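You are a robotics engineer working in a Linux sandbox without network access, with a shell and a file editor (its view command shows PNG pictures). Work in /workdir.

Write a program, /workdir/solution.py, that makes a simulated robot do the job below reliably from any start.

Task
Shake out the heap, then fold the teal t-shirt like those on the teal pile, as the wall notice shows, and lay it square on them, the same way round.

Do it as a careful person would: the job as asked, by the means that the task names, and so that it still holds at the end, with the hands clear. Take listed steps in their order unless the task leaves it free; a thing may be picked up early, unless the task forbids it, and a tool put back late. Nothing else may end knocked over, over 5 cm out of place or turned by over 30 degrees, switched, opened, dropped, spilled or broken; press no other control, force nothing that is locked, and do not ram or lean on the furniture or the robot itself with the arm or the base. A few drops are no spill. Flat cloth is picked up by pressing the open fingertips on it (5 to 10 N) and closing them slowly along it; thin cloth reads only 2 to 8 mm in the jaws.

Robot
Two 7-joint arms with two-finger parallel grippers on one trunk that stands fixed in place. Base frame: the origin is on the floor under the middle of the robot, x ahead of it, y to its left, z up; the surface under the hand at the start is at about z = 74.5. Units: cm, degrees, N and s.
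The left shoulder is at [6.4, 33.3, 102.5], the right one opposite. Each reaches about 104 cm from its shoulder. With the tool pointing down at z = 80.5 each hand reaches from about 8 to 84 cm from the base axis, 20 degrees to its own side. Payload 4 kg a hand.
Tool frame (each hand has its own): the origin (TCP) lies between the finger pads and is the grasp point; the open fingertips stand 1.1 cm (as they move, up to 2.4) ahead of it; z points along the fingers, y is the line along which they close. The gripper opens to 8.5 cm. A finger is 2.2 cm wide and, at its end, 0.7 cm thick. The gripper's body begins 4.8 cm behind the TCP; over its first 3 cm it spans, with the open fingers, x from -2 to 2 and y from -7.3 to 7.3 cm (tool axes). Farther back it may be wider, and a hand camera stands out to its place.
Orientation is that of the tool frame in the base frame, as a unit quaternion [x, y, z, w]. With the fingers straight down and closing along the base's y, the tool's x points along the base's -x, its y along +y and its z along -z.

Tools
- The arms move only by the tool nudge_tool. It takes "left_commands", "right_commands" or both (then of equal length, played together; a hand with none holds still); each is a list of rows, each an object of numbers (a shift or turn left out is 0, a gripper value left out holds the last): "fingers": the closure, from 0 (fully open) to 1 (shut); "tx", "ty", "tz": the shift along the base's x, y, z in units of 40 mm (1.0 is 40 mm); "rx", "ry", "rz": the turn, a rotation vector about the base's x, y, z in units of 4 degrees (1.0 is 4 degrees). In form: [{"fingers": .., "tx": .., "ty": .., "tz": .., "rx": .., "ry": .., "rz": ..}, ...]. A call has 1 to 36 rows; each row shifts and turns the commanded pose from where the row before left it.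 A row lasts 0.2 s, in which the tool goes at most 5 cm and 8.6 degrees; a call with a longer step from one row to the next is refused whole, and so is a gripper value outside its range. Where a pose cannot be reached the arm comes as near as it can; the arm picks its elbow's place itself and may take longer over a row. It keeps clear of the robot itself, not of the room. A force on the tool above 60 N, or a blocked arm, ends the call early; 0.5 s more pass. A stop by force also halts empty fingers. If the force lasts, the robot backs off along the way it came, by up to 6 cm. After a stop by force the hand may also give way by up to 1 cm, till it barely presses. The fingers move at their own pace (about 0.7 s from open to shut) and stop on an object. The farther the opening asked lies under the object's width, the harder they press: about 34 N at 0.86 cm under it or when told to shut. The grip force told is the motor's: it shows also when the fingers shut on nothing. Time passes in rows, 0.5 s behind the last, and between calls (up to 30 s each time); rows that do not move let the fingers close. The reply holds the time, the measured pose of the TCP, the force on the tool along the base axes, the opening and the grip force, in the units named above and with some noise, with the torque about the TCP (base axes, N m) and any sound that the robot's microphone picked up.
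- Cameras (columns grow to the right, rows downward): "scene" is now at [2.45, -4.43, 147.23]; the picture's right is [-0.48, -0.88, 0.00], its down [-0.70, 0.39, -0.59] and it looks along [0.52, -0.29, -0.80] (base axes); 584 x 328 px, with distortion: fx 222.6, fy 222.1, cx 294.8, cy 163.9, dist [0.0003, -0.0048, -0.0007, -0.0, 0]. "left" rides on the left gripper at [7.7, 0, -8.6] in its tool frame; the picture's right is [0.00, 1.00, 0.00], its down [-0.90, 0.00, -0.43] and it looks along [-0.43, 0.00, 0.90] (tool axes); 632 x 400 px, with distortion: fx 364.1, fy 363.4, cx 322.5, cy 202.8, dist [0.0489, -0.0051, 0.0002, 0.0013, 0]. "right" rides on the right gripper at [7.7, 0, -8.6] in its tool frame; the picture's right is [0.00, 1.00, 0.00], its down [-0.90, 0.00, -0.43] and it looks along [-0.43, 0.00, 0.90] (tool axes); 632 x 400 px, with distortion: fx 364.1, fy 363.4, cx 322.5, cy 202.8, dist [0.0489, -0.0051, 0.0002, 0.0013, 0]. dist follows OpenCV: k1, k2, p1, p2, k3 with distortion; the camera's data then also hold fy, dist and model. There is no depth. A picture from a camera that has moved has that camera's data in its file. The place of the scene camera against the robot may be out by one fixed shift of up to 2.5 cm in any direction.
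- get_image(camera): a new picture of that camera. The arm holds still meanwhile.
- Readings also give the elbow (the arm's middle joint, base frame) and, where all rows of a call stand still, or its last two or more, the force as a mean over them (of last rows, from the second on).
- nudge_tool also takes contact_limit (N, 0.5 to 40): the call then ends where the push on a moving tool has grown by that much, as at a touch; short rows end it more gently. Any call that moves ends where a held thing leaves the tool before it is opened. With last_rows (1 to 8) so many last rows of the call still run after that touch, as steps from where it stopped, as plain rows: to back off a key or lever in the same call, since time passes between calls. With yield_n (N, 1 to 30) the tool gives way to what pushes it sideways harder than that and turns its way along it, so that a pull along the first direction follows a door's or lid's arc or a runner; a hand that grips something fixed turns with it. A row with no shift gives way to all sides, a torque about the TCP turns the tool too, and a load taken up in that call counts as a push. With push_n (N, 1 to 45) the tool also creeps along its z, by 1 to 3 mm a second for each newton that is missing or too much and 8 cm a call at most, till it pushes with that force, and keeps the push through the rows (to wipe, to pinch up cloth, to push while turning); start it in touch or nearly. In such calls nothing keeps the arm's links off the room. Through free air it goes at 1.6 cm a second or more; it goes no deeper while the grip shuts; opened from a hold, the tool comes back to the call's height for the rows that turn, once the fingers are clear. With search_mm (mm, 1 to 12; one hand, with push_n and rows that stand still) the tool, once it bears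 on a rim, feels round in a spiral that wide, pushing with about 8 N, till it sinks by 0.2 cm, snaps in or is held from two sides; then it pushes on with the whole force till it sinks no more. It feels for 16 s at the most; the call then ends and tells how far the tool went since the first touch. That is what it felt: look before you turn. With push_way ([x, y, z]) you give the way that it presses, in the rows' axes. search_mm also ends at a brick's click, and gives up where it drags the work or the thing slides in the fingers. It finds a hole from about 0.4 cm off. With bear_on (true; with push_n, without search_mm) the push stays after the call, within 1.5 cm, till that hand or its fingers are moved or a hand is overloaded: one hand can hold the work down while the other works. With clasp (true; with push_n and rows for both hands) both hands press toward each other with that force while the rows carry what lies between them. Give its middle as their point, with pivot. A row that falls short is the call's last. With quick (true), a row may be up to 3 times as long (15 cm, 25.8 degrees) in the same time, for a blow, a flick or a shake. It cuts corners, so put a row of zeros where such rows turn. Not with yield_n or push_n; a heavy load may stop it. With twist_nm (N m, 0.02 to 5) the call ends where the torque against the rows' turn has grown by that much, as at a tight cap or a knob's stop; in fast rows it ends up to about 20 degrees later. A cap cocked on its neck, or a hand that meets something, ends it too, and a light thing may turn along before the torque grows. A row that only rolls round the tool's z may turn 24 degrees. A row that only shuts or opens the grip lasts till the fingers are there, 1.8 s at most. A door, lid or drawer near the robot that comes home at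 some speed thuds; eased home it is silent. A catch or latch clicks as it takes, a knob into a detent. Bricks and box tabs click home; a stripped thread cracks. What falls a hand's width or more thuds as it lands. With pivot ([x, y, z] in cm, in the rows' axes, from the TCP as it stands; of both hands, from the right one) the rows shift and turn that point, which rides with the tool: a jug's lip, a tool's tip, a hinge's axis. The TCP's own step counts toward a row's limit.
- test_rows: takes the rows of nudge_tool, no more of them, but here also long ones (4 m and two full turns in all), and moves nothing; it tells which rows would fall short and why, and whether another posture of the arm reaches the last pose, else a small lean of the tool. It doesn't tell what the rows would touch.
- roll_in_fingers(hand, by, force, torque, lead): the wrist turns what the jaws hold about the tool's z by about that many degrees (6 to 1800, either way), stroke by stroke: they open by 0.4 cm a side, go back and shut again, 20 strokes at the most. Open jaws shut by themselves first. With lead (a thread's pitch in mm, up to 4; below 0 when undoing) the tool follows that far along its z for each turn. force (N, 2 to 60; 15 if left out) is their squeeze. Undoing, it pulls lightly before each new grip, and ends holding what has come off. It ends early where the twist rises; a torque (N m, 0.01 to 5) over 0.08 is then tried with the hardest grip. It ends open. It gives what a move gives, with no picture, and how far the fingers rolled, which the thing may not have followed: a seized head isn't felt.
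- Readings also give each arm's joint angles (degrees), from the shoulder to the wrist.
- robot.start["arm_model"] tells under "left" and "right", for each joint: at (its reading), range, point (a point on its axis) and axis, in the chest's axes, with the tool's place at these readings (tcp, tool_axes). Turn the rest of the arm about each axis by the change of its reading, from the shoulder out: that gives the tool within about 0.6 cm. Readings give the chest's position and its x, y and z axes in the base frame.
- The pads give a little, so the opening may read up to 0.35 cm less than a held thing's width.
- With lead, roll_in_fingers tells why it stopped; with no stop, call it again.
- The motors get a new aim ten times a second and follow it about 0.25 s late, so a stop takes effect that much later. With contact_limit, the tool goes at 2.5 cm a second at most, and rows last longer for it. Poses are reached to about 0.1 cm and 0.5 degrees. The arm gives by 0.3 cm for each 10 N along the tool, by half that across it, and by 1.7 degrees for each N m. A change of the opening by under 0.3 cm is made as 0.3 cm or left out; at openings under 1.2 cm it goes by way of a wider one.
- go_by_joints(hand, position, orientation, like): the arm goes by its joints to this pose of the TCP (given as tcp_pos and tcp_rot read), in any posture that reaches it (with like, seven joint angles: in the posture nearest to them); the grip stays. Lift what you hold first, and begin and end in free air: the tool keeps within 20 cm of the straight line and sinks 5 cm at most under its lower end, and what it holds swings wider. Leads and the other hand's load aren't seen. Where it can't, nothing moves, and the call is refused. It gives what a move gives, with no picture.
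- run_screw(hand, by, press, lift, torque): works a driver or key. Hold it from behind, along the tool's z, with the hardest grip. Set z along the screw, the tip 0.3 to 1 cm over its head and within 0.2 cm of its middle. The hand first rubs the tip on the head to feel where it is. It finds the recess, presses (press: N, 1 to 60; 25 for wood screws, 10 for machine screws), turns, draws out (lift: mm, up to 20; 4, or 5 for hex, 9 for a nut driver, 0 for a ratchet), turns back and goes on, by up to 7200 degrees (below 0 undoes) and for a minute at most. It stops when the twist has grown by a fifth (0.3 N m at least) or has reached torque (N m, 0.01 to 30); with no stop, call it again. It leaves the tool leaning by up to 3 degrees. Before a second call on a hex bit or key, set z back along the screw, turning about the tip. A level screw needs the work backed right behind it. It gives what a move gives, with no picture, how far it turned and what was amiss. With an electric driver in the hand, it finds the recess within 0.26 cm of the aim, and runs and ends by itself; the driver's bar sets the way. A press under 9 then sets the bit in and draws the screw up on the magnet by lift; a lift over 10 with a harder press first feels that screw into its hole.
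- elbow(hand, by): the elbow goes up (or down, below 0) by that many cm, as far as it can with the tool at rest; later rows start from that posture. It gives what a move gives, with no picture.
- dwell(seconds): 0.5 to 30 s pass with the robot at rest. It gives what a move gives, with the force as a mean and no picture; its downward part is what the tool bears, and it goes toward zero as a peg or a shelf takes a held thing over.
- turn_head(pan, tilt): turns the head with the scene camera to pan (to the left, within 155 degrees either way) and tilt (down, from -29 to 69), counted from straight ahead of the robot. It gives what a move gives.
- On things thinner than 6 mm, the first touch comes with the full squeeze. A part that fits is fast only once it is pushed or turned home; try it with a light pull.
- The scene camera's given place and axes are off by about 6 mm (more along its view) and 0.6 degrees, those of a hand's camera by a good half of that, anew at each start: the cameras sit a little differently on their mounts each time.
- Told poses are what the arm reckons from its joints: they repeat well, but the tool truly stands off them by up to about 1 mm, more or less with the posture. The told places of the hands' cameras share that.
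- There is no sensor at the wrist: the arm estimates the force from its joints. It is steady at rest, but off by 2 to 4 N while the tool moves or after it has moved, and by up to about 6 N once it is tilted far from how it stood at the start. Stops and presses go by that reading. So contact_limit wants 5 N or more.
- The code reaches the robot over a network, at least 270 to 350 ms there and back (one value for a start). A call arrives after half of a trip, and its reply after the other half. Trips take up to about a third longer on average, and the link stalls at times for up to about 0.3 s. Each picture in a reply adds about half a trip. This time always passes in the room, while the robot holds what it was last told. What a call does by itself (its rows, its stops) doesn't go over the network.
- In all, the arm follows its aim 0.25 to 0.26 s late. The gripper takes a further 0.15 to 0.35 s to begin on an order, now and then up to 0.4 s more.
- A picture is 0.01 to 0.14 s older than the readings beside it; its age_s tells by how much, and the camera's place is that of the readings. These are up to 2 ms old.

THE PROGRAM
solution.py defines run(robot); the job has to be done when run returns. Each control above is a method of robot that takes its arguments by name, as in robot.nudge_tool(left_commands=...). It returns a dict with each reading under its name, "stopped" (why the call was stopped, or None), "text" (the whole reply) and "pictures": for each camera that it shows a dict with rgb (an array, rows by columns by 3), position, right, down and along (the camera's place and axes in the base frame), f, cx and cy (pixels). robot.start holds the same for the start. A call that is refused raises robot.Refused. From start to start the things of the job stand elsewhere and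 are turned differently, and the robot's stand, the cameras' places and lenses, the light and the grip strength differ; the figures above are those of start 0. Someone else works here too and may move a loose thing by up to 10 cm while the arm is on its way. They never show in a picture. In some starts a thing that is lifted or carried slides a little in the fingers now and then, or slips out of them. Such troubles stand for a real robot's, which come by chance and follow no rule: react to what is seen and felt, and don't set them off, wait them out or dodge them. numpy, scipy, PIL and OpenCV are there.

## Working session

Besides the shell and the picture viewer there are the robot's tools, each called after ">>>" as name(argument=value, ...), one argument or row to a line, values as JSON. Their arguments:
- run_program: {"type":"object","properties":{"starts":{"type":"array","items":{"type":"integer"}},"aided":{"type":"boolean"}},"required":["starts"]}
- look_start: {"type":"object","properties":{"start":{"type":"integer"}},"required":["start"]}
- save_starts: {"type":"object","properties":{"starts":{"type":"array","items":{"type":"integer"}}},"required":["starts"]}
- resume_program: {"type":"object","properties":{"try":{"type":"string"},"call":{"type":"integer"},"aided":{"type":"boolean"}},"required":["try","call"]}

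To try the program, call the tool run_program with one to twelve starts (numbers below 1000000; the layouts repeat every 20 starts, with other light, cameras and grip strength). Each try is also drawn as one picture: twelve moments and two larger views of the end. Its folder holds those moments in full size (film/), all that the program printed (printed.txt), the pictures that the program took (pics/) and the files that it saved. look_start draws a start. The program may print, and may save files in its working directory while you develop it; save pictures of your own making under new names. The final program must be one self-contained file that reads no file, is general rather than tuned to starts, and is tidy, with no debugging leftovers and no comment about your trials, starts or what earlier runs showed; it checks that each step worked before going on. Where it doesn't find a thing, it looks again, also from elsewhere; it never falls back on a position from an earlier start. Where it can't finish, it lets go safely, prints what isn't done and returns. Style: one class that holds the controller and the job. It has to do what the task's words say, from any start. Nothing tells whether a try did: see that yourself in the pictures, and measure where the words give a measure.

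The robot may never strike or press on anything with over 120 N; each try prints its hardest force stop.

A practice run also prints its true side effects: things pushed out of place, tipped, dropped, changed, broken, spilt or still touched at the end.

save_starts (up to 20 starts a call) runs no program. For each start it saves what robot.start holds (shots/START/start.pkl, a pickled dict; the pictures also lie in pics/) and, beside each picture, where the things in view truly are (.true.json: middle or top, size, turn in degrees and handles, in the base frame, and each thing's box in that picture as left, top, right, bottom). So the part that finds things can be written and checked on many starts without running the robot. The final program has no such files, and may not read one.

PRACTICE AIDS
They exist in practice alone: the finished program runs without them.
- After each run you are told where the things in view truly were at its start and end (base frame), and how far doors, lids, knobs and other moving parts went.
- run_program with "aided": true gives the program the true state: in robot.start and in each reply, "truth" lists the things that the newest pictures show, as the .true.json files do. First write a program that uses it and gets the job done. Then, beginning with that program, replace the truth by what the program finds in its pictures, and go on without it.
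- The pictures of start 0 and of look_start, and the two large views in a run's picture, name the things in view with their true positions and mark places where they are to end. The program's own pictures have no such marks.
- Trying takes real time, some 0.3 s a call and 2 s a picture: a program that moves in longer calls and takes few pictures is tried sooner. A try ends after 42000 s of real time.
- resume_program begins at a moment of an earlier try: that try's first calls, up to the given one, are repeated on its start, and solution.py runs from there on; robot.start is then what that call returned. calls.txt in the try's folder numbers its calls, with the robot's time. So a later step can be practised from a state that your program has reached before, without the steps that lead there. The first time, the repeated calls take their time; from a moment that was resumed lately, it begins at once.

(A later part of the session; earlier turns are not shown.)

```bash
cd /workdir/dev/src; cat e_pile.py f_stack.py g_job.py z_run.py
```

```text
    # ------------------------------------------------------------ the pile

    def view_pile(self, near):
        """The patch of the pile, with whatever lies on it; or None."""
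        return patch(self.look(near, PILE_TOP + (.3 if self.stacked else -.6)), near, least=300)

    def find_pile(self, near):
        """Look at the pile from right above it, and note its frame and its outline."""
        shape = self.pile_shape if self.stacked else outline(HALF * [(-1, .75), (-1, -1), (1, -1), (1, .75)])
        for _ in range(4):
            cloth = self.view_pile(near)
            if cloth is None:
                near = np.array([(near[0] + 30) % 90, 78.])
                continue
            for guess in (near, cloth.points.mean(0)):
                frame, share = fit(cloth, shape, [np.r_[guess, turn] for turn in range(-30, 31, 15)])
                if share > .45 and np.linalg.norm(frame[:2] - near) < 9:
                    self.pile, rim = frame, within(frame, cloth.rim)
                    if self.pile_shape is None or np.all(np.abs(rim) < HALF + 6):      # nothing else touches it
                        self.pile_shape = outline(rim)
                    return frame
            near = frame[:2]
        raise RuntimeError("the pile is not in view")

    def push_pile(self, goal):
        """Slide the pile along one arc to a frame, with both open fingertips against a long side."""
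        start = self.pile
        turn, chord = goal[2] - start[2], goal[:2] - start[:2]
        way = within(np.r_[0, 0, start[2] + turn / 2], chord)
        side = -np.sign(way[0])
        offset = np.clip((side * WIDTH / 2 * way[1] - 300 * np.radians(turn)) / way[0], -11, 11)
        frames = [np.r_[start[:2] + share * place([0, 0, turn * (share - 1) / 2], chord), start[2] + turn * share]
                  for share in np.linspace(0, 1, 7)]

        def against(frame, clear):
            at = place(frame, [side * (WIDTH / 2 + 1.1 + clear), offset])
            return stance(R, at, frame[2] + 90, OPEN, .35, pitch=0 if side > 0 else 25, heading=0, firm=True)

        ready = against(start, 3.5)
        self.go({R: [shifted(ready, up=16), shifted(ready, up=4.5)]}, gaps={R: OPEN})
        self.play()
        self.go({R: ready})
        self.play(contact_limit=15)
        if self.poses[R][2] > ready[2] + 1.5:           # the fingers came down on something
            return self.find_pile(start[:2])
        self.go({R: against(start, -1)}, step=1.2)
        self.go({R: [against(frame, 0) for frame in frames[1:]]}, step=3)
        self.go({R: against(goal, 3.5)}, step=2)
        self.play()
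        return self.find_pile(goal[:2])

    def move_pile(self, goal, tolerance):
        """Push the pile until it lies near a frame: within `tolerance` across, along and in turn."""
        for _ in range(6):
            miss = np.r_[within(goal, self.pile[:2]), self.pile[2] - goal[2]]
            if np.all(np.abs(miss) < tolerance):
                return
            if abs(miss[0]) < max(1.5 * abs(miss[1]), abs(miss[2]) / 3):     # too near to steer: take a new run
                self.push_pile(np.r_[place(self.pile, [12 if goal[0] < 40 else -12, 0]), self.pile[2]])
            elif abs(miss[0]) > 30 and self.stacked:
                turn = (self.pile[2] + 2 * bearing(goal - self.pile) + goal[2]) / 4
                self.push_pile(np.r_[(self.pile + goal)[:2] / 2, turn])
            else:
                self.push_pile(goal)
        raise RuntimeError("the pile did not go where it was pushed")

    # ------------------------------------------------------------ turning over onto the pile

    def find_package(self, near):
        """Look at the folded shirt from above: its frame and size."""
        frame, size = box(self.shirt_in(self.look(near, 1.0), near))
        if np.abs(size - 2 * HALF).max() > 2.8:
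            raise RuntimeError("the folded shirt is not the size of those on the pile")
        return frame, size

    def slide(self, start, goal, marks, height):
        """Slide the folded shirt from one frame to another, with fingertips pressed on these marks."""
        closing = {L: bearing(start[:2] - SHOULDER[L][:2]) - 95, R: start[2]}
        starts, ends = ({hand: stance(hand, place(frame, mark), closing[hand], 2, height, pitch=18)
                         for hand, mark in marks.items()} for frame in (start, goal))
        self.go({hand: [shifted(p, up=10), shifted(p, up=3)] for hand, p in starts.items()}, gaps={L: 2, R: 2})
        self.go(starts, step=1.5)
        self.play()
        self.bear(starts, 8)
        self.go({hand: shifted(p, up=self.poses[hand][2] - starts[hand][2]) for hand, p in ends.items()}, step=3)
        self.creep({L: 2, R: 2}, 1, up=.01)
        self.go({hand: shifted(p, up=8) for hand, p in ends.items()})

    def slide_package(self):
        """Draw the folded shirt to the left, to make room for the pile."""
        frame, size = self.find_package(np.array([LAID[0], 66]))
        self.slide(frame, PACKAGE, {L: (5, 4.5) - size / 2, R: (6.5, 24) - size / 2}, .6)

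    def fetch_pile(self):
        """Slide the pile up beside the folded shirt, where both hands reach it."""
        frame, size = self.package = self.find_package(PACKAGE[:2])
        self.home = self.find_pile(self.pile[:2])
        for room, tolerance in ((10, (3, 3, 10)), (2.5, (2.3, 4, 10))):
            self.move_pile(np.r_[place(frame, [(size[0] + WIDTH) / 2 + room, -.4]), frame[2] + 1], tolerance)

    def turn_over(self):
        """Take the left edge with both hands and roll the shirt over, low, onto the pile.

        The hands turn with the cloth, as far as the arms allow, so that its halves keep together.
        """
        frame, size = self.package
        cloth = self.shirt_in(self.look(frame[:2], 1.0), frame[:2])
        grips, ends = {}, {}
        for hand, inside, inward, bite, gap, lean, beyond in (
                (L, 8 - size / 2, frame[2] + 45, 1.7, 4.3, dict(scoop=22, pitch=10), (-1.15, .35)),
                (R, (0, 24 - size[1] / 2), frame[2], 2.35, 5.5, dict(scoop=18, pitch=25), (1.2, .5))):
            edge = edge_along(cloth, place(frame, inside), inward + 180, 22)
            if edge is None:
                raise RuntimeError("the folded shirt's edge is not in view")
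            at = edge + bite * unit(inward)
            grips[hand] = dict(lean, at=at, closing=inward, gap=gap, heading=inward + 90, firm=True)
            ends[hand] = place(self.pile, within(frame, at + (gap / 2 - 2.75) * unit(inward)) * [-1, 1] + beyond)
        self.pinch(grips, force=9, rise=1.5)
        self.stacked = True
        way, near, far = self.pile[2], self.poses[L], self.poses[R]
        paths = {L: [], R: []}
        for share, height, turned in (.1, 6.3, 12), (.27, 9.7, 36), (.6, 10.5, 64), (.82, 10.5, 80), (1, 6, 80):
            over = Rotation.from_rotvec(np.r_[unit(way + 90), 0] * turned, degrees=True).as_matrix()
            tips = np.r_[far[:2] + share * (ends[R] - far[:2]), height]
            paths[R].append(pose_from(tips, over @ attitude(far), far[5]))
            paths[L].append(np.r_[near[:2] + share * (ends[L] - near[:2]), height,
                                  near[3:5] + share * ((22, 24) - near[3:5]), near[5] - 50 * share ** .8])
        self.go(paths, step=4)
        self.creep({L: 2.2, R: 2.2}, 4, .15 * unit(way), .02)
        self.go({L: shifted(self.poses[L], 3.5 * unit(way - 22)), R: shifted(self.poses[R], 4.5 * unit(way))}, step=2)
        self.go({hand: shifted(self.poses[hand], up=7) for hand in paths})

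    def view_stack(self):
        cloth = self.view_pile(self.pile[:2])
        if cloth is None or cloth.printed < 50:
            raise RuntimeError("the shirt does not lie face up on the pile")
        return cloth

    def square_up(self):
        """Slide the shirt on the pile until their edges agree."""
        for slides_left in (2, 1, 0):
            both, _ = fit(self.view_stack(), self.pile_shape, self.pile, scales=(5,) * 5)
            frame = self.pile + 1.8 * (both - self.pile)        # only the edges that overhang show in the outline
            corners = HALF * [(-1, -1), (1, -1), (1, 1), (-1, 1)]
            if not (slides_left and 2.5 < np.abs(within(self.pile, place(frame, corners)) - corners).max() < 8):
                return
            lead = {y: within(frame, place(self.pile, [0, y]))[0] for y in (-13, 6)}
            marks = {L: (np.clip(5 * lead[-13], -7, 3), -13), R: (np.clip(5 * lead[6], -7, 7), 6)}
            self.slide(frame, self.pile, marks, PILE_TOP + .6)

    def pat(self, spots, gap):
        """Press the fingertips on the stack at these places in the pile's frame."""
        for spot in spots:
            down = stance(R, place(self.pile, spot), self.pile[2], gap, PILE_TOP + .45)
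            self.go({R: shifted(down, up=6)}, gaps={R: gap})
            self.go({R: down}, step=2.1)
            self.creep({R: gap}, 1, up=.01)
            self.go({R: shifted(down, up=6)}, step=3.1)
        self.play()

    def survey_stack(self):
        """Look at the stack from three places: its patch and its relief."""
        cloth = self.view_stack()
        self.pile_shape = outline(within(self.pile, cloth.rim))
        pictures = [self.picture(R)]
        for way, up in ((10, -3), -10), ((-20, 0), 0):
            self.go({R: shifted(self.poses[R], way, up)})
            self.play()
            pictures.append(self.picture(R))
        return (cloth, *relief(pictures, self.pile))

    def smooth_stack(self):
        """Pat the shirt flat, and see that it lies square on the pile with its print in the middle."""
        self.pat([(0, 7), *((x, y) for x in (-8.8, 8.5) for y in (12, 6.5, 1, -4.5, -10, -15))], gap=5)
        cloth, places, heights = self.survey_stack()
        for _ in range(2):
            spots = humps(places, heights)
            if spots:
                self.pat(spots, gap=2.5)
                cloth, places, heights = self.survey_stack()
        inner = np.all(np.abs(places) < HALF - 3, axis=-1) & (places[..., 1] < 6)
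        faults = {"it overhangs the pile": (np.abs(self.pile_shape[0]) - HALF).max() > 2.7,
                  "it leaves part of the pile bare": np.mean(heights[inner] > .3) < .88,
                  "its collar is off the middle": abs(within(self.pile, cloth.ink).mean(0)[0]) > 3.5,
                  "part of it stands up": np.percentile(heights, 99) - np.median(heights) > 2.3}
        if any(faults.values()):
            raise RuntimeError(", ".join(fault for fault, found in faults.items() if found))

    def return_pile(self):
        """Slide the pile back to where it stood."""
        if self.home is not None:
            self.move_pile(self.home, (2, 2.5, 10))
            self.home = None

    # ------------------------------------------------------------ the job

    def let_go(self, hands=(L, R)):
        """Open these hands and lift them clear."""
        self.creep({hand: np.clip(self.gap(hand), 4.5, OPEN) for hand in hands}, 5)
        self.go({hand: shifted(self.poses[hand], up=max(0, 12 - self.poses[hand][2])) for hand in hands})
        if L in hands:
            self.go({L: self.aside()})
        self.play(closing=hands)

    def lay_aside(self):
        """Draw out on the table what a hand still holds, and note where a sleeve is to be expected."""
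        if self.stacked:
            return
        if self.holds(R):
            self.let_go([L])
            self.go({R: [shifted(self.poses[R], up=max(0, 30 - self.poses[R][2])),
                         pose((-30, 96), 58, 125, 72), pose((-32, 62), 6, 110, 20)]})
            self.end = np.array([-32, 62])
        elif self.holds(L) and self.home is None:
            self.let_go([R])
            self.go({R: pose((40, 72), 45, 70, 20)})
            self.go({L: [pose((-34, 56), 84, 95, 90), pose((-40, 66), 80, 98, 100),
                         pose((-15, 65), 46, 80, 55), pose((15, 63), 6, 62, 30)]})
            self.end = np.array([-40, 66])
        self.play()

    def clear_pile(self):
        """Take the shirt off the pile again, if it lies there: by an end that trails, or by the nape."""
        if not self.stacked:
            return
        cloth = patch(self.look(self.pile[:2] - (8, 0), 2), self.pile[:2], least=300)
        if cloth is None:
            raise RuntimeError("the pile is not in view")
        beyond = (np.abs(within(self.pile, cloth.rim)) - HALF).max(1) * (cloth.rim[:, 1] > NEAR_EDGE + 2)
        if beyond.max() > 8:
            tip = cloth.rim[np.argmax(beyond)]
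            grip = dict(at=tip - 3 * unit(outward(cloth, tip)), closing=outward(cloth, tip) + 90, gap=6, height=.4)
        else:
            grip = dict(at=place(self.pile, [0, 14]), closing=self.pile[2], gap=4.5, height=PILE_TOP + .2)
        self.pinch({R: grip})
        self.stacked = False
        self.lay_aside()
        self.let_go()
        self.end = np.array([-20, 100])

    def make_way(self):
        """Lift the right arm out of the left one's way."""
        self.straighten(R)
        self.go({R: shifted(self.poses[R], up=np.clip(50 - self.poses[R][2], 0, 15))})
        self.play(closing=(L, R))

    def attempt(self, *steps):
        """Take these steps in turn. Returns what went wrong, with the hands free, or None."""
        try:
            for step in steps:
                step()
            return None
        except (RuntimeError, ValueError, self.robot.Refused) as error:
            trouble = f"{step.__name__.replace('_', ' ')}: {error}"
        for remedy in (self.lay_aside, *(self.let_go, self.make_way) * 2, self.let_go):
            self.rows = []
            for hand in (L, R):
                self.resync(hand)
            try:
                remedy()
            except (RuntimeError, self.robot.Refused):
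                continue
            if remedy == self.let_go:
                break
        return trouble

    def locate_pile(self):
        self.find_pile(np.array([60, 77.]) if self.pile is None else self.pile[:2])

    def work(self):
        """Do the job, beginning anew from the heap where a step goes wrong."""
        for _ in range(ATTEMPTS):
            trouble = self.attempt(
                self.clear_pile, self.locate_pile, self.return_pile,
                self.hang_and_shake, self.spread_by_the_ends, self.lay_by_a_side,
                self.fold_sides, self.fold_hem,
                self.slide_package, self.fetch_pile, self.turn_over, self.square_up, self.smooth_stack)
            if trouble and self.stacked:
                trouble = self.attempt(self.square_up, self.smooth_stack)
            if trouble is None:
                break
            print(f"A step went wrong ({trouble}).")
            if self.reading["t"] > PATIENCE:
                break
        if trouble:
            print("Not done: the shirt does not lie neatly folded on the pile.")
        if self.attempt(self.return_pile) and self.attempt(self.locate_pile, self.return_pile):
            print("Not done: the pile is not back in its place.")


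def run(robot):
    ShirtFolder(robot).work()
```

```bash
cd /workdir/dev; cat u4.py; RUN=032 PYTHONPATH=. python3 u4.py 77 78 80 81 83 85
```

```text
"""u4.py K[:n]...: the last (or nth) survey of each run: picture and heights"""
from u1 import *
ims=[];hs=[]
for a in sys.argv[1:]:
    k=a.split(':')[0]; r=f'{RUN}_start{k}'; fs=sorted(os.path.basename(f)[:-4] for f in glob.glob(f'/workdir/runs/{r}/pics/*.png') if not os.path.basename(f).startswith('000'))
    P=[pic(r,n) for n in fs]; cam=[x.AXES@(np.array(p['position'])-x.ORIGIN) for p in P]
    S=[i for i in range(len(P)-2) if abs(cam[i][2]-cam[i+1][2]-10)<1.5 and abs(cam[i+1][0]-cam[i+2][0]-20)<2]
    for n,i in enumerate(S):
        cl=x.patch(x.top_view(P[i],8.5,4.2),cam[i][:2],least=300); 
        j=max(j for j in range(i) if cam[j][0]<-10); c0=x.patch(x.top_view(P[j-1],8.5,3.3),cam[j-1][:2]+(0,2),least=300)
        fr,_=x.fit(c0,x.outline(x.HALF*[(-1,.75),(-1,-1),(1,-1),(1,.75)]),[np.r_[cam[i][:2]+(0,2),t] for t in (0,15)])
        pl,H=x.relief(P[i:i+3],fr); rim=x.within(fr,cl.rim)
        print(k,n,'max %.1f p99 %.1f med %.1f ink %.1f'%(H.max(),np.percentile(H,99),np.median(H),x.within(fr,cl.ink).mean(0)[0]),'over',-rim.min(0)-x.HALF,rim.max(0)-x.HALF,np.round(x.humps(pl,H)).tolist())
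        if n<len(S)-1 and ':' not in a: continue
        a_,b=np.meshgrid(np.arange(-18,18,1/9),np.arange(22,-22,-1/9)); c,w=x.project(P[i],np.dstack([x.place(fr,np.dstack([a_,b])),0*b+5.2]))
        im=cv2.remap(P[i]['rgb'].astype(np.float32),c,w,cv2.INTER_CUBIC); teal=im[...,1]>im[...,0]*1.3; im=(150*(im/np.median(im[...,1][teal])).clip(0,9)**1.8).clip(0,255).astype(np.uint8)
        cv2.rectangle(im,(33,33),(291,362),(255,0,0)); cv2.putText(im,f'{k}/{n}',(3,14),0,.5,(200,0,0))
        h=np.zeros_like(im); m=cv2.resize(cv2.applyColorMap(np.clip(H[::-1]/6*255,0,255).astype(np.uint8),cv2.COLORMAP_JET)[...,::-1],None,fx=1.8,fy=1.8); y0,x0=(np.array(h.shape[:2])-m.shape[:2])//2; h[y0:y0+m.shape[0],x0:x0+m.shape[1]]=m
        ims.append(im); hs.append(h)
n=min(6,len(ims)); sheet(ims[:n]+hs[:n]+ims[n:]+[0*ims[0]]*(2*n-len(ims) if len(ims)>n else 0)+hs[n:],n)Traceback (most recent call last):
  File "/workdir/dev/u4.py", line 2, in <module>
    from u1 import *
  File "/workdir/dev/u1.py", line 2, in <module>
    from v2 import *
  File "/workdir/dev/v2.py", line 3, in <module>
    import numpy as np,cv2
ModuleNotFoundError: No module named 'cv2'
```

View /workdir/dev/o.png

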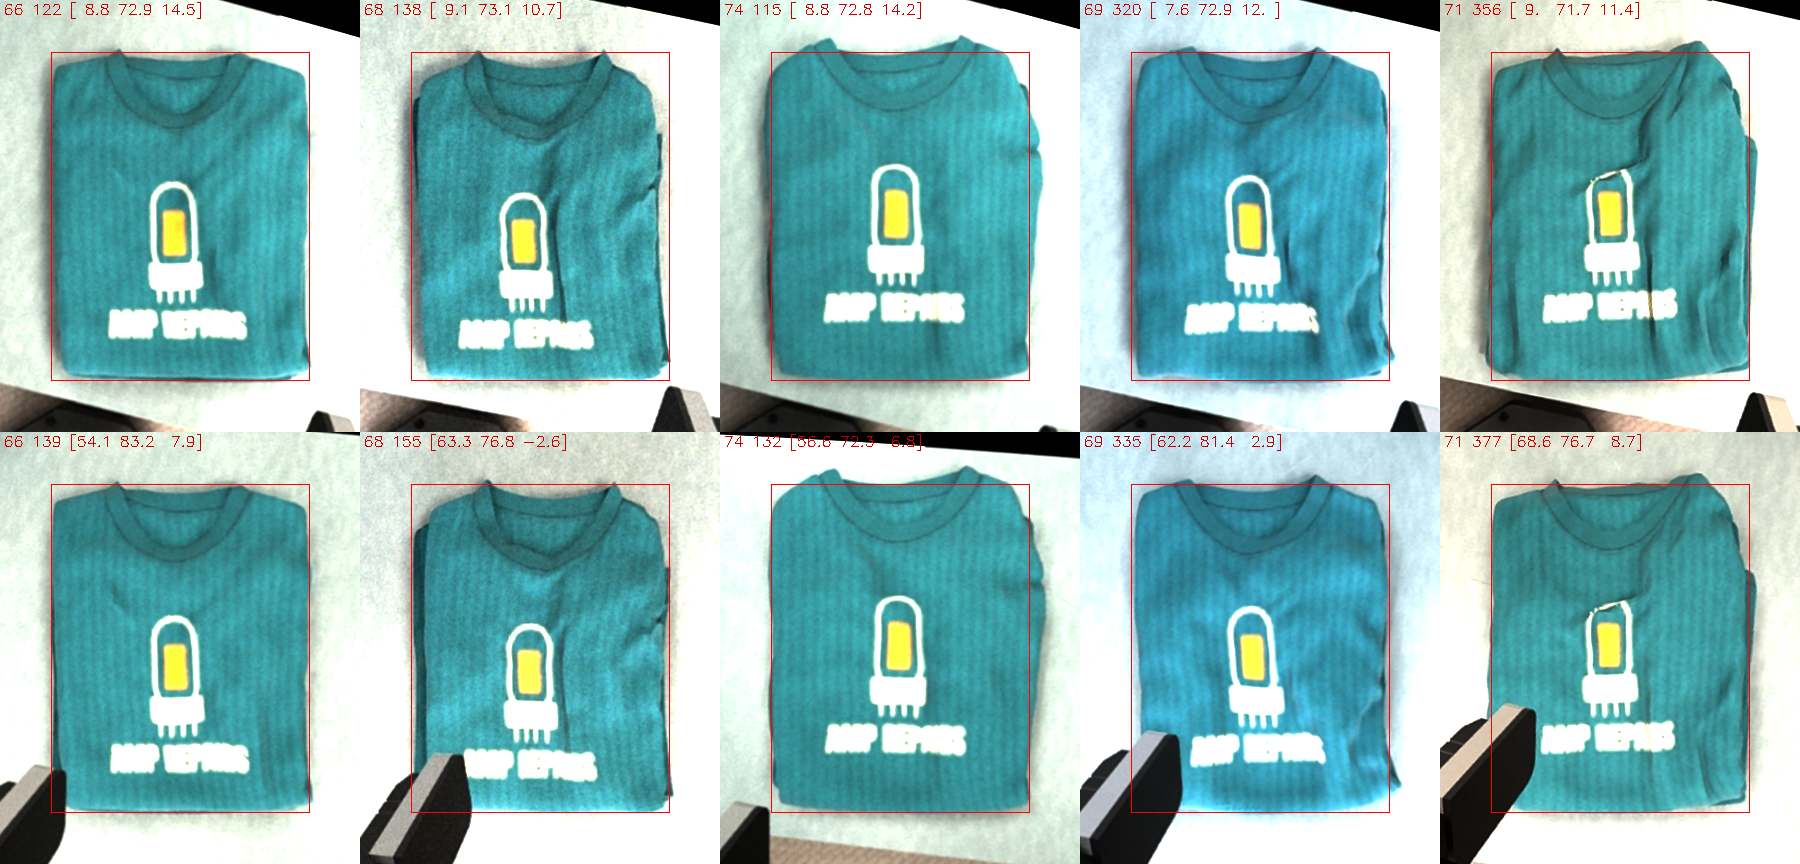

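```bash
cd /workdir/dev; echo $PYTHONPATH; RUN=032 python3 u4.py 77 78 80 81 83 85
```

```text
77 0 max 4.2 p99 3.7 med 2.7 ink 1.0 over [1.1 1.2] [ 1.9 -0.1] [[13.0, -16.0]]
77 1 max 4.1 p99 3.6 med 2.6 ink 1.0 over [1.1 1.3] [ 2.2 -0.1] [[13.0, -16.0]]
77 2 max 3.9 p99 3.7 med 2.7 ink 1.0 over [1.1 1.2] [ 1.9 -0.1] []
78 0 max 3.2 p99 3.0 med 1.9 ink 1.2 over [0.7 1.6] [1.5 1. ] []
80 0 max 3.2 p99 3.0 med 1.8 ink 0.6 over [1.7 1.4] [ 2.8 -0.8] [[4.0, 1.0]]
80 1 max 3.0 p99 2.9 med 1.8 ink 0.6 over [1.7 1.3] [ 2.8 -0.8] []
80 2 max 3.0 p99 2.9 med 1.8 ink 0.6 over [1.8 1.4] [ 2.9 -0.8] []
81 0 max 3.8 p99 3.6 med 2.3 ink 0.2 over [1.2 1.4] [1.3 0.4] [[4.0, 3.0]]
81 1 max 3.6 p99 3.3 med 2.3 ink 0.2 over [1.2 1.4] [1.4 0.2] []
83 0 max 3.5 p99 3.2 med 1.7 ink 0.1 over [ 1.2 -0.1] [1.1 0.2] [[10.0, -11.0]]
83 1 max 3.0 p99 2.9 med 1.8 ink 0.2 over [ 1.2 -0.1] [1.  0.2] []
85 0 max 4.1 p99 4.1 med 3.1 ink -1.0 over [ 1.  -0.1] [0.5 0.7] []
```

View /workdir/dev/o.png

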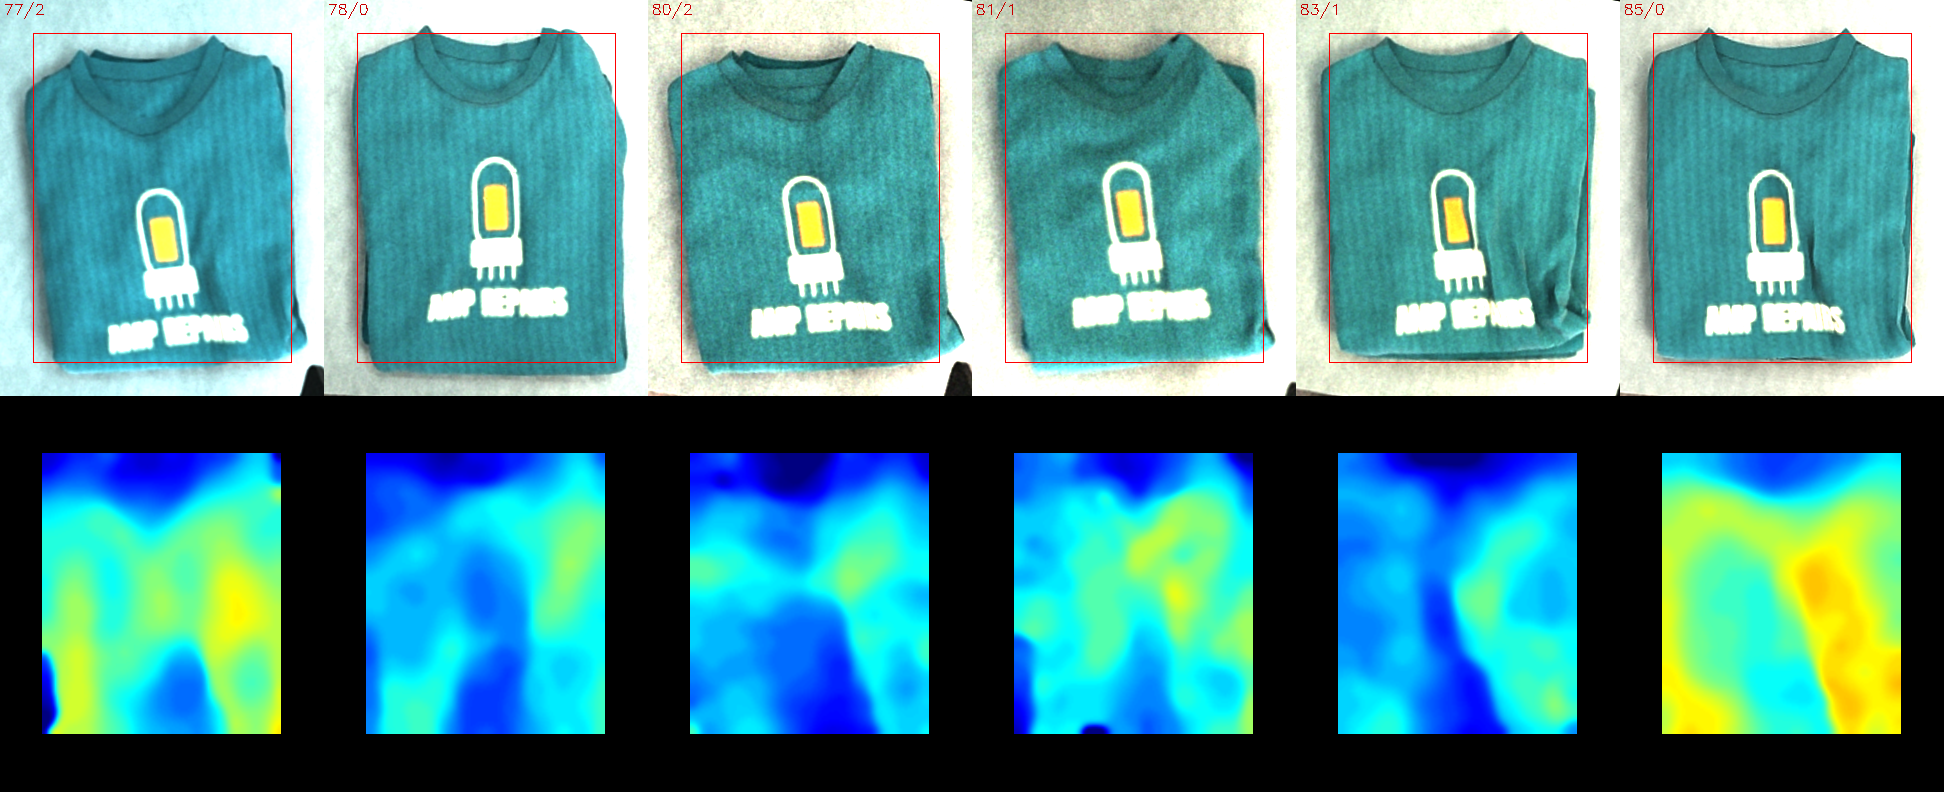

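```bash
cd /workdir/dev; cat u5.py; cat x32.py; grep -v "^  call\|nudge" ../runs/032_start80/log.txt | cut -c1-220 | tail -70
```

```text
"""u5.py K...: the stack after the flip and after each slide, in the pile's frame"""
from u1 import *
rows=[]
for k in sys.argv[1:]:
    r=f'{RUN}_start{k}'; fs=sorted(os.path.basename(f)[:-4] for f in glob.glob(f'/workdir/runs/{r}/pics/*.png') if not os.path.basename(f).startswith('000'))
    cam=[x.AXES@(np.array(json.load(open(f'/workdir/runs/{r}/pics/{n}.json'))['position'])-x.ORIGIN) for n in fs]
    for j in range(3,len(fs)-1):
        if 'right' in fs[j] and -30<cam[j][0]<-12 and -2<cam[j-1][0]<16 and -2<cam[j+1][0]<16 and 'right' in fs[j-1] and 'right' in fs[j+1] and abs(cam[j-1][0]-cam[j+1][0])<5:
            c0=x.patch(x.top_view(pic(r,fs[j-1]),8.5,3.3),cam[j-1][:2]+(0,2),least=300)
            fr,sh=x.fit(c0,x.outline(x.HALF*[(-1,.75),(-1,-1),(1,-1),(1,.75)]),[np.r_[cam[j-1][:2]+(0,2),t] for t in (0,15)])
            if sh<.5: continue
            shape=x.outline(x.within(fr,c0.rim)); row=[]
            for i in range(j+1,min(j+4,len(fs))):
                if np.abs(cam[i]-cam[j+1]).max()>1.5: break
                P=pic(r,fs[i]); cl=x.patch(x.top_view(P,8.5,4.2),fr[:2],least=300)
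                both,_=x.fit(cl,shape,fr,scales=(5,)*5); f=fr+1.8*(both-fr); co=x.HALF*[(-1,-1),(1,-1),(1,1),(-1,1)]
                miss=np.abs(x.within(fr,x.place(f,co))-co).max(); d=np.r_[x.within(fr,f[:2]),f[2]-fr[2]]; print(k,fs[i],d,round(miss,1))
                a_,b=np.meshgrid(np.arange(-19,19,1/7),np.arange(23,-23,-1/7)); c,w=x.project(P,np.dstack([x.place(fr,np.dstack([a_,b])),0*b+4.8]))
                im=cv2.remap(P['rgb'].astype(np.float32),c,w,cv2.INTER_CUBIC); teal=im[...,1]>im[...,0]*1.3; im=(150*(im/np.median(im[...,1][teal])).clip(0,9)**1.8).clip(0,255).astype(np.uint8)
                cv2.rectangle(im,(33,33),(233,289),(255,0,0)); cv2.putText(im,f'{k} {fs[i][:3]} {d} {miss:.1f}',(3,14),0,.42,(200,0,0)); row.append(im)
            rows+=row
sheet(rows,7)
k=start_no()
INJECT={76:('lay_to_the_right',R),79:('lay_to_the_right',L),82:('nosleeve',None),84:('hang_and_shake',R)}
def peek(c):
    pinch,rel,pause,fit0=c.pinch,relief,c.pause,fit; todo=[INJECT[k]] if k in INJECT else []; c.step=''
    def r2(P,f):
        pl,H=rel(P,f)
        if DRY: H=2+1.6*np.exp(-((pl-(6,-4))**2).sum(-1)/9)
        inner=np.all(np.abs(pl)<HALF-3,axis=-1)&(pl[...,1]<6)
        c.log(f'   relief med {np.median(H):.1f} p99 {np.percentile(H,99):.1f} max {H.max():.1f} cover {(H[inner]>.3).mean():.2f} over {(np.abs(c.pile_shape[0])-HALF).max():.1f} pile',f); return pl,H
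    globals()['relief']=r2
    def p(grips,**kw):
        c.log('   grips',[(h[0],np.round(g['at'],1).tolist(),stance(h,**g)[3:].round().tolist()) for h,g in grips.items()]); pinch(grips,**kw)
    c.pinch=p
    def ps(hands,n):
        pause(hands,n)
        if c.step=='lay_to_the_right': c.play(); c.robot.get_image(camera='scene')
        if todo and todo[0][0]==c.step:
            h=todo.pop()[1]; c.play(quick=c.step=='hang_and_shake'); c.log('   INJECTED drop',h); c.creep({h:3.5},6); c.creep({h:0},5); c.play(closing=[h])
            if DRY: c.robot.r.gap[h]=0.; c.reading[h+'_finger_gap']=0.
            raise RuntimeError('dropped on purpose')
    c.pause=ps
    def f2(*a,**kw):
        fr,sh=fit0(*a,**kw); who=sys._getframe(1).f_code.co_name
        if todo and todo[0][0]=='nosleeve' and c.step=='lay_by_a_side':
            c.nfit=getattr(c,'nfit',0)+1; c.log('   INJECTED no sleeve'); sh=0.
            if c.nfit==2: todo.pop()
        return fr,sh
    globals()['fit']=f2
    for s in 'clear_pile return_pile let_go lay_aside make_way hang_and_shake spread_by_the_ends lay_by_a_side lay_to_the_right find_side fold_left_side fold_right_side find_strip fold_hem slide_package fetch_pile turn_over square_up smooth_stack'.split():
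        def w(*a,f=getattr(c,s),s=s):
            c.log('==',s); c.step=s; r=f(*a)
            if s=='find_side': c.log('   side',r.side,'flat',r.flat,'printed',round(r.cloth.printed),'slack',round(r.slack,1))
            if s=='find_strip': c.log('== hem_up')
            return r
        w.__name__=s; setattr(c,s,w)
def job(c):
    peek(c); c.robot.turn_head(pan=-38,tilt=42); c.work(); c.log('END')
def run(robot): dev(robot,job,minutes=168)
#105[296.5|7893] survey_stack<smooth_stack(5) R[-1.1 65.5 41.1] F[0 1 0] g8.52
#106 pic right
   relief med 1.8 p99 2.9 max 3.0 cover 1.00 over 2.7 pile [ 8.8 74.4  8.3]
== lay_aside
== let_go
#107[301.0|7907] let_go<attempt(7) L[-28.1  38.   16. ] F[ 0  0 -1] g4.56 R[-1.3 65.4 41.3] F[0 1 0] g8.52
== square_up
#108[302.6|7912] look<view_pile(3) R[ 8.8 68.4 50.9] F[0 0 0] g8.52
#109 pic right
   fit f2 [ 8.8 74.5  8.2] 0.99
== smooth_stack
#110[310.4|8077] pat<smooth_stack(30) R[-0.9 79.7  4.5] F[2 0 7] g5.04 q-37,50,-24,80,23,55,-29
#111[317.1|8414] pat<smooth_stack(29) R[ 2.2 58.4  7.6] F[ 2 -1  0] g4.92 q-37,27,-28,120,20,38,-41
#112[323.7|8601] pat<smooth_stack(29) R[17.1 76.7  8.1] F[1 0 2] g4.92 q-59,40,-26,93,21,52,-11
#113[330.4|8806] pat<smooth_stack(29) R[19.4 60.8 10. ] F[ 1  1 -1] g4.92 q-70,22,-31,122,17,41,-9
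#114[333.0|8819] look<view_pile(9) R[ 8.8 68.5 51.1] F[0 1 1] g8.52
#115 pic right
#116[335.3] joints right like[-44.   1. -18.  66.  18.  91. -19.] q[-53.   2. -27.  66.   6.  91. -18.] None
#117 pic right
#118[337.6|8835] survey_stack<smooth_stack(4) R[18.8 65.3 41. ] F[-2  2  2] g8.52
#119 pic right
#120[340.6|8844] survey_stack<smooth_stack(5) R[-1.2 65.6 41. ] F[1 1 1] g8.52
#121 pic right
   relief med 1.8 p99 2.9 max 3.0 cover 1.00 over 2.8 pile [ 8.8 74.4  8.3]
== lay_aside
== let_go
#122[344.4|8856] let_go<attempt(7) L[-27.9  37.9  16. ] F[0 0 0] g4.56 R[-1.3 65.5 41.2] F[0 1 1] g8.52
A step went wrong (smooth stack: it overhangs the pile).
== clear_pile
#123[345.8|8860] look<clear_pile(3) R[ 0.8 68.4 51. ] F[-1  1  2] g8.52
#124 pic right
   grips [('r', [6.7, 88.3], [0.0, 0.0, 98.0])]
#125[349.9|8907] pinch<clear_pile(14) R[ 6.6 88.4  3.9] F[0 1 6] g4.56 q-46,59,-30,63,28,65,-20
#126[352.3|9050] pinch<clear_pile(7) R[ 7.  88.4  5.7] F[1 1 1] g0.36
== lay_aside
== let_go
#127[354.5|9175] let_go<lay_aside(7) L[-28.1  38.1  16. ] F[ 0 -1 -1] g4.56
#128[361.3|9502] lay_aside<clear_pile(28) R[-31.9  62.1   6. ] F[0 2 1] g0.36 q9,46,-16,87,41,41,-73
== let_go
#129[363.7|9608] let_go<clear_pile(8) L[-28.  38.  16.] F[ 1 -1 -2] g4.56 R[-32.1  61.9  12.1] F[0 1 1] g4.51
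#130[367.7|9622] look<view_pile(12) R[ 8.7 68.5 50.9] F[0 2 0] g8.52 q-35,1,-8,67,5,91,-17
#131 pic right
   fit f2 [ 8.7 74.4  8.6] 0.73
== return_pile
#132[371.7|9638] push_pile<move_pile(13) R[-8.9 72.9  4.2] F[-1  2  2] g8.52 q5,55,12,70,12,70,-128
#133[375.1|9659] push_pile<move_pile(1) R[-8.8 72.9 -0.4] F[0 0 1] g8.52
#134[380.9|9769] push_pile<move_pile(25) R[48.2 79.5  0.2] F[ 1  1 10] g8.76 q-52,54,17,84,17,40,-93
#135[385.7|9787] look<view_pile(16) R[65.2 70.5 50.4] F[-1  1  2] g8.52 q-103,29,-14,33,-2,91,47
#136 pic right
   fit f2 [63.4 76.8 -5.2] 0.88
#137[390.1|9803] push_pile<move_pile(15) R[46.2 81.8  4.2] F[ 0 -1  2] g8.52 q-47,52,21,79,11,47,-88
#138[393.5|9813] push_pile<move_pile(1) R[46.1 81.8 -0.4] F[2 1 2] g8.52
#139[395.8|9822] push_pile<move_pile(7) R[48.2 81.6 -0.3] F[1 0 1] g8.52
#140[399.9|9835] look<view_pile(16) R[65.3 70.5 51.1] F[1 0 2] g8.52 q-100,31,-8,29,-5,94,48
#141 pic right
   fit f2 [66.6 76.2 -7. ] 0.88
== hang_and_shake
#142[405.3|9854] look<find_heap(16) R[-9.9 69.1 51. ] F[-1  1  1] g8.52 q-24,21,-43,47,33,102,-50
#143 pic right
#144[408.6] joints right like[-11.  17. -18.  47.  18. 102. -50.] q[-14.  18. -24.  47.  24. 100. -45.] None
#145[411.1|9872] look<find_heap(4) R[-21.8  80.1  51.1] F[0 1 1] g8.52
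#146 pic right
#147[413.5|9881] look<find_heap(5) R[-21.8  58.   51. ] F[1 2 1] g8.52
#148 pic right
#149[416.2|9891] look<find_heap(7) R[-21.8  90.1  50.9] F[-1  2  2] g8.52
#150 pic right
   grips [('r', [-22.2, 100.6], [-8.0, 22.0, 110.0])]
#151[420.4|9944] pinch<hang_and_shake(14) R[-22.6 101.6   0.3] F[0 0 6] g6.12 q-18,77,-21,28,30,53,-21
#152[423.8|10108] pinch<hang_and_shake(9) R[-22.2 101.6   1.8] F[0 2 0] g0.67
LATE
```

```bash
cd /workdir/dev; grep -n -A60 "== slide_package" ../runs/032_start80/log.txt | cut -c1-200 | head -64; cat u1.py v2.py
```

```text
97:== slide_package
98-#61[170.4|5262] look<find_package(35) L[-28.1  38.   16. ] F[ 2  0 -1] g2.21 q33,32,-16,90,10,45,-2 R[-16.1  60.   51. ] F[1 1 1] g8.52 q12,15,-4,50,19,102,-55
99-#62 pic right
100-   box find_package [-11.   66.3  -3.5] [29.05, 35.75]
101-#63[174.5|5324] slide<slide_package(13) L[-21.   54.5   1.2] F[ 0 -1  5] g1.92 q42,62,-16,60,14,42,6 R[-18.6  73.7   1.5] F[ 2  1 12] g1.99 q3,48,2,90,24,33,-69
102-== fetch_pile
103-#64[179.3|5497] look<find_package(19) L[-28.   37.8  15.6] F[ 0 -2  0] g1.92 q34,32,-15,90,11,45,-2 R[-22.4  66.3  50.4] F[-1  2  1] g8.52 q13,29,-1,31,20,104,-50
104-#65 pic right
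105-   box find_package [-22.   71.9   6. ] [28.62, 35.98]
106-#66[184.6|5512] look<view_pile(19) R[65.6 70.6 51. ] F[-1  1  1] g8.52 q-88,32,35,28,-36,99,56
107-#67 pic right
108-#68[188.9] joints right like[-104.   31.  -18.   28.   18.   99.   56.] q[-105.   34.  -27.   25.    9.   96.   44.] None
109-   fit f2 [65.4 76.5 -6.1] 0.86
110-#69[193.0|5536] push_pile<move_pile(15) R[85.7 75.8  4.2] F[1 1 0] g8.52 q-89,73,6,28,18,61,-58
111-#70[195.8|5545] push_pile<move_pile(1) R[85.6 75.9 -0.4] F[2 0 3] g8.52
112-#71[201.2|5574] push_pile<move_pile(23) R[35.  79.4 -0.9] F[1 1 0] g8.52 q-67,51,-9,85,10,45,-74
113-#72[205.6|5586] look<view_pile(14) R[16.5 69.6 51. ] F[0 1 3] g8.52 q-72,2,-30,66,0,91,-3
114-#73 pic right
115-   fit f2 [16.4 75.4  7.8] 0.79
116-#74[210.6|5602] push_pile<move_pile(14) R[35.3 76.6  3.7] F[0 0 2] g8.52 q-70,44,-11,90,11,47,-73
117-#75[213.2|5610] push_pile<move_pile(1) R[35.4 76.6 -1. ] F[1 1 1] g8.52
118-#76[215.9|5620] push_pile<move_pile(9) R[27.9 75.9 -0.9] F[-1  1  1] g8.52
119-#77[219.6|5631] look<view_pile(14) R[ 9.  68.7 51. ] F[0 2 1] g8.52 q-57,2,-31,66,6,91,-17
120-#78 pic right
121-   fit f2 [ 8.8 74.4  8.3] 0.8
122-== turn_over
123-#79[222.6|5642] look<turn_over(7) R[-22.1  65.9  50.9] F[1 2 1] g8.52
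124-#80 pic right
125-   grips [('l', [-32.2, 55.2], [6.0, 23.0, 143.0]), ('r', [-34.7, 76.6], [14.0, 27.0, 100.0])]
126-#81[226.8|5681] pinch<turn_over(14) L[-32.6  55.6   1. ] F[ 1 -2  5] g4.32 q35,60,-5,65,-8,33,-39 R[-34.8  77.5   1.1] F[-1  0  6] g5.57 q9,77,-28,31,59,80,-66
127-#82[229.4|5864] pinch<turn_over(8) L[-32.4  55.8   2.4] F[0 0 0] g0.79 R[-34.5  77.8   2.5] F[0 0 2] g0.41
128-== square_up
129-#83[234.8|6257] look<view_pile(21) L[23.7 60.4  6.1] F[-2 -1  1] g2.28 q72,77,-12,30,-1,29,-27 R[23.1 83.1  6.1] F[1 1 1] g2.21 q-112,102,-94,79,43,63,-5
130-#84[239.7|6384] look<view_pile(20) L[-28.   37.9  16. ] F[ 1  0 -1] g2.23 q36,31,-12,90,7,44,0 R[ 8.8 68.3 51.1] F[1 2 0] g8.52 q-91,19,-99,65,35,98,-40
131-#85 pic right
132-#86[244.4] joints right like[-44.   1. -18.  65.  18.  98. -40.] q[-57.   2. -32.  66.   7.  91. -19.] None
133-   fit f2 [ 8.5 73.9 11.2] 0.62
134-== smooth_stack
135-#87[251.6|6608] pat<smooth_stack(30) R[-0.9 79.7  4.5] F[1 0 7] g5.04 q-36,49,-21,80,19,54,-26
136-#88[258.2|7000] pat<smooth_stack(29) R[ 2.2 58.3  7.6] F[0 1 1] g4.99 q-34,26,-23,120,16,37,-37
137-#89[264.8|7320] pat<smooth_stack(29) R[17.1 76.6  8.1] F[2 1 0] g4.99 q-56,39,-22,93,17,51,-9
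138-#90[271.4|7710] pat<smooth_stack(29) R[19.3 60.9 10. ] F[1 0 0] g4.99 q-67,21,-27,122,15,40,-7
139-#91[274.1|7722] look<view_pile(9) R[ 8.8 68.5 51.1] F[-1  2  1] g8.47
140-#92 pic right
141-#93 pic right
142-#94[276.9|7734] survey_stack<smooth_stack(4) R[18.8 65.4 41. ] F[-1  1  1] g8.47
143-#95 pic right
144-#96[280.0|7745] survey_stack<smooth_stack(5) R[-1.2 65.4 41. ] F[1 1 1] g8.47
145-#97 pic right
146-   relief med 1.8 p99 3.0 max 3.2 cover 1.00 over 2.7 pile [ 8.8 74.4  8.3]
147-#98[285.9|7857] pat<smooth_stack(14) R[12.9 76.8 10.3] F[0 0 0] g2.52 q-62,42,-40,90,30,59,-24
148-#99[288.5|7866] look<view_pile(9) R[ 8.7 68.4 51. ] F[1 2 1] g8.52
149-#100 pic right
150-#101[291.1] joints right like[-44.   1. -18.  66.  18.  91. -20.] q[-56.   2. -31.  66.   7.  91. -18.] None
151-#102 pic right
152-#103[293.5|7884] survey_stack<smooth_stack(4) R[18.8 65.4 41. ] F[0 2 2] g8.52
153-#104 pic right
154-#105[296.5|7893] survey_stack<smooth_stack(5) R[-1.1 65.5 41.1] F[0 1 0] g8.52
155-#106 pic right
156-   relief med 1.8 p99 2.9 max 3.0 cover 1.00 over 2.7 pile [ 8.8 74.4  8.3]
157-== lay_aside
"""u1.py K[:t0[:t1]]...: top views of a run without a log; pictures a few seconds apart are merged"""
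from v2 import *
RUN=os.environ.get('RUN','031')
def shots(k):
    r=f'{RUN}_start{k}'; fs=sorted(f for f in glob.glob(f'/workdir/runs/{r}/pics/*.png') if not os.path.basename(f).startswith('000'))
    C=[l.split() for l in open(f'/workdir/runs/{r}/calls.txt') if l[0].isdigit()]; C=[(int(c[0]),float(c[1])) for c in C if c[3]=='get_image']
    out=[]
    for (n,t),f in zip(C,fs):
        p=os.path.basename(f)[:-4]
        if out and n-out[-1].n<=2 and t-out[-1].t<5 and 'right' in p and 'right' in out[-1].pics[-1]: out[-1].pics.append(p); out[-1].n=n; out[-1].t=t
        else: out.append(types.SimpleNamespace(run=r,pics=[p],n=n,t=t))
    return out
def view(g,h=.4): return x.merged([x.top_view(pic(g.run,n),8.5,h) for n in g.pics])
if __name__=='__main__':
    ims=[]
    for a in sys.argv[1:]:
        k,t0,t1=(a.split(':')+['0','9999'][len(a.split(':'))-1:])
        for g in shots(k):
            if float(t0)<=g.t<=float(t1):
                if x.AXES[0]@(np.array(pic(g.run,g.pics[0])['position'])-x.ORIGIN)>40 and not os.environ.get('ALL'): continue
                ims.append(draw(view(g),eval(os.environ.get('BOX','(-52,44,40,121)')),[],sc=float(os.environ.get('SC',.9)),label=f'{k} #{g.n} {g.t:.0f}s'))
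    sheet(ims,int(os.environ.get('C',6))); print(len(ims))
"""viewer for the final-style code: from v2 import *; x = module of src/*"""
import glob,json,types,os,sys
import numpy as np,cv2
from PIL import Image
x=types.ModuleType('x'); exec(''.join(open(f).read() for f in sorted(glob.glob('/workdir/dev/src/[a-y]*_*.py'))),x.__dict__)
np.set_printoptions(precision=1,suppress=True,linewidth=170)
def pic(run,n):
    f=glob.glob(f'/workdir/runs/{run}/pics/{n:03d}_*.png') if isinstance(n,int) else [f'/workdir/runs/{run}/pics/{n}.png']
    p=json.load(open(f[0][:-4]+'.json')); p['rgb']=np.array(Image.open(f[0]).convert('RGB')); return p
def draw(v,box,pts=(),sc=2,label='',grid=True):
    im=np.where(v.seen[...,None],v.rgb,v.rgb*.4); im=(255*(im/255)**.75).clip(0,255).astype(np.uint8)
    c=lambda p:(np.asarray(p)-x.MAP_CORNER)*x.PIXELS
    (a,b),(d,e)=c((box[0],box[2])).astype(int),c((box[1],box[3])).astype(int); im=cv2.resize(im[b:e,a:d],None,fx=sc,fy=sc,interpolation=cv2.INTER_CUBIC)[::-1].copy()
    q=lambda p:(int((p[0]-box[0])*4*sc+sc/2),int(im.shape[0]-(p[1]-box[2])*4*sc-sc/2))
    if grid:
        for u in range(-60,100,10): cv2.line(im,q((u,box[2])),q((u,box[2]+1)),(0,0,0)); cv2.putText(im,str(u),q((u,box[2]+1)),0,.35,(0,0,0))
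        for w in range(40,121,10): cv2.line(im,q((box[0],w)),q((box[0]+1,w)),(0,0,0)); cv2.putText(im,str(w),q((box[0]+1,w)),0,.35,(0,0,0))
    for k,P in enumerate(pts):
        P=np.atleast_2d(P)
        for p in P: cv2.circle(im,q(p),1 if len(P)>8 else 3,[(255,0,0),(255,255,0),(255,0,255),(255,255,255)][k%4],-1)
    cv2.putText(im,label,(30,12),0,.45,(0,0,160)); return im
def sheet(ims,cols,out='/workdir/dev/o.png'):
    h=max(i.shape[0] for i in ims); w=max(i.shape[1] for i in ims); S=np.zeros((h*-(-len(ims)//cols),w*cols,3),np.uint8)
    for k,i in enumerate(ims): S[k//cols*h:k//cols*h+i.shape[0],k%cols*w:k%cols*w+i.shape[1]]=i
    Image.fromarray(S).save(out)
```

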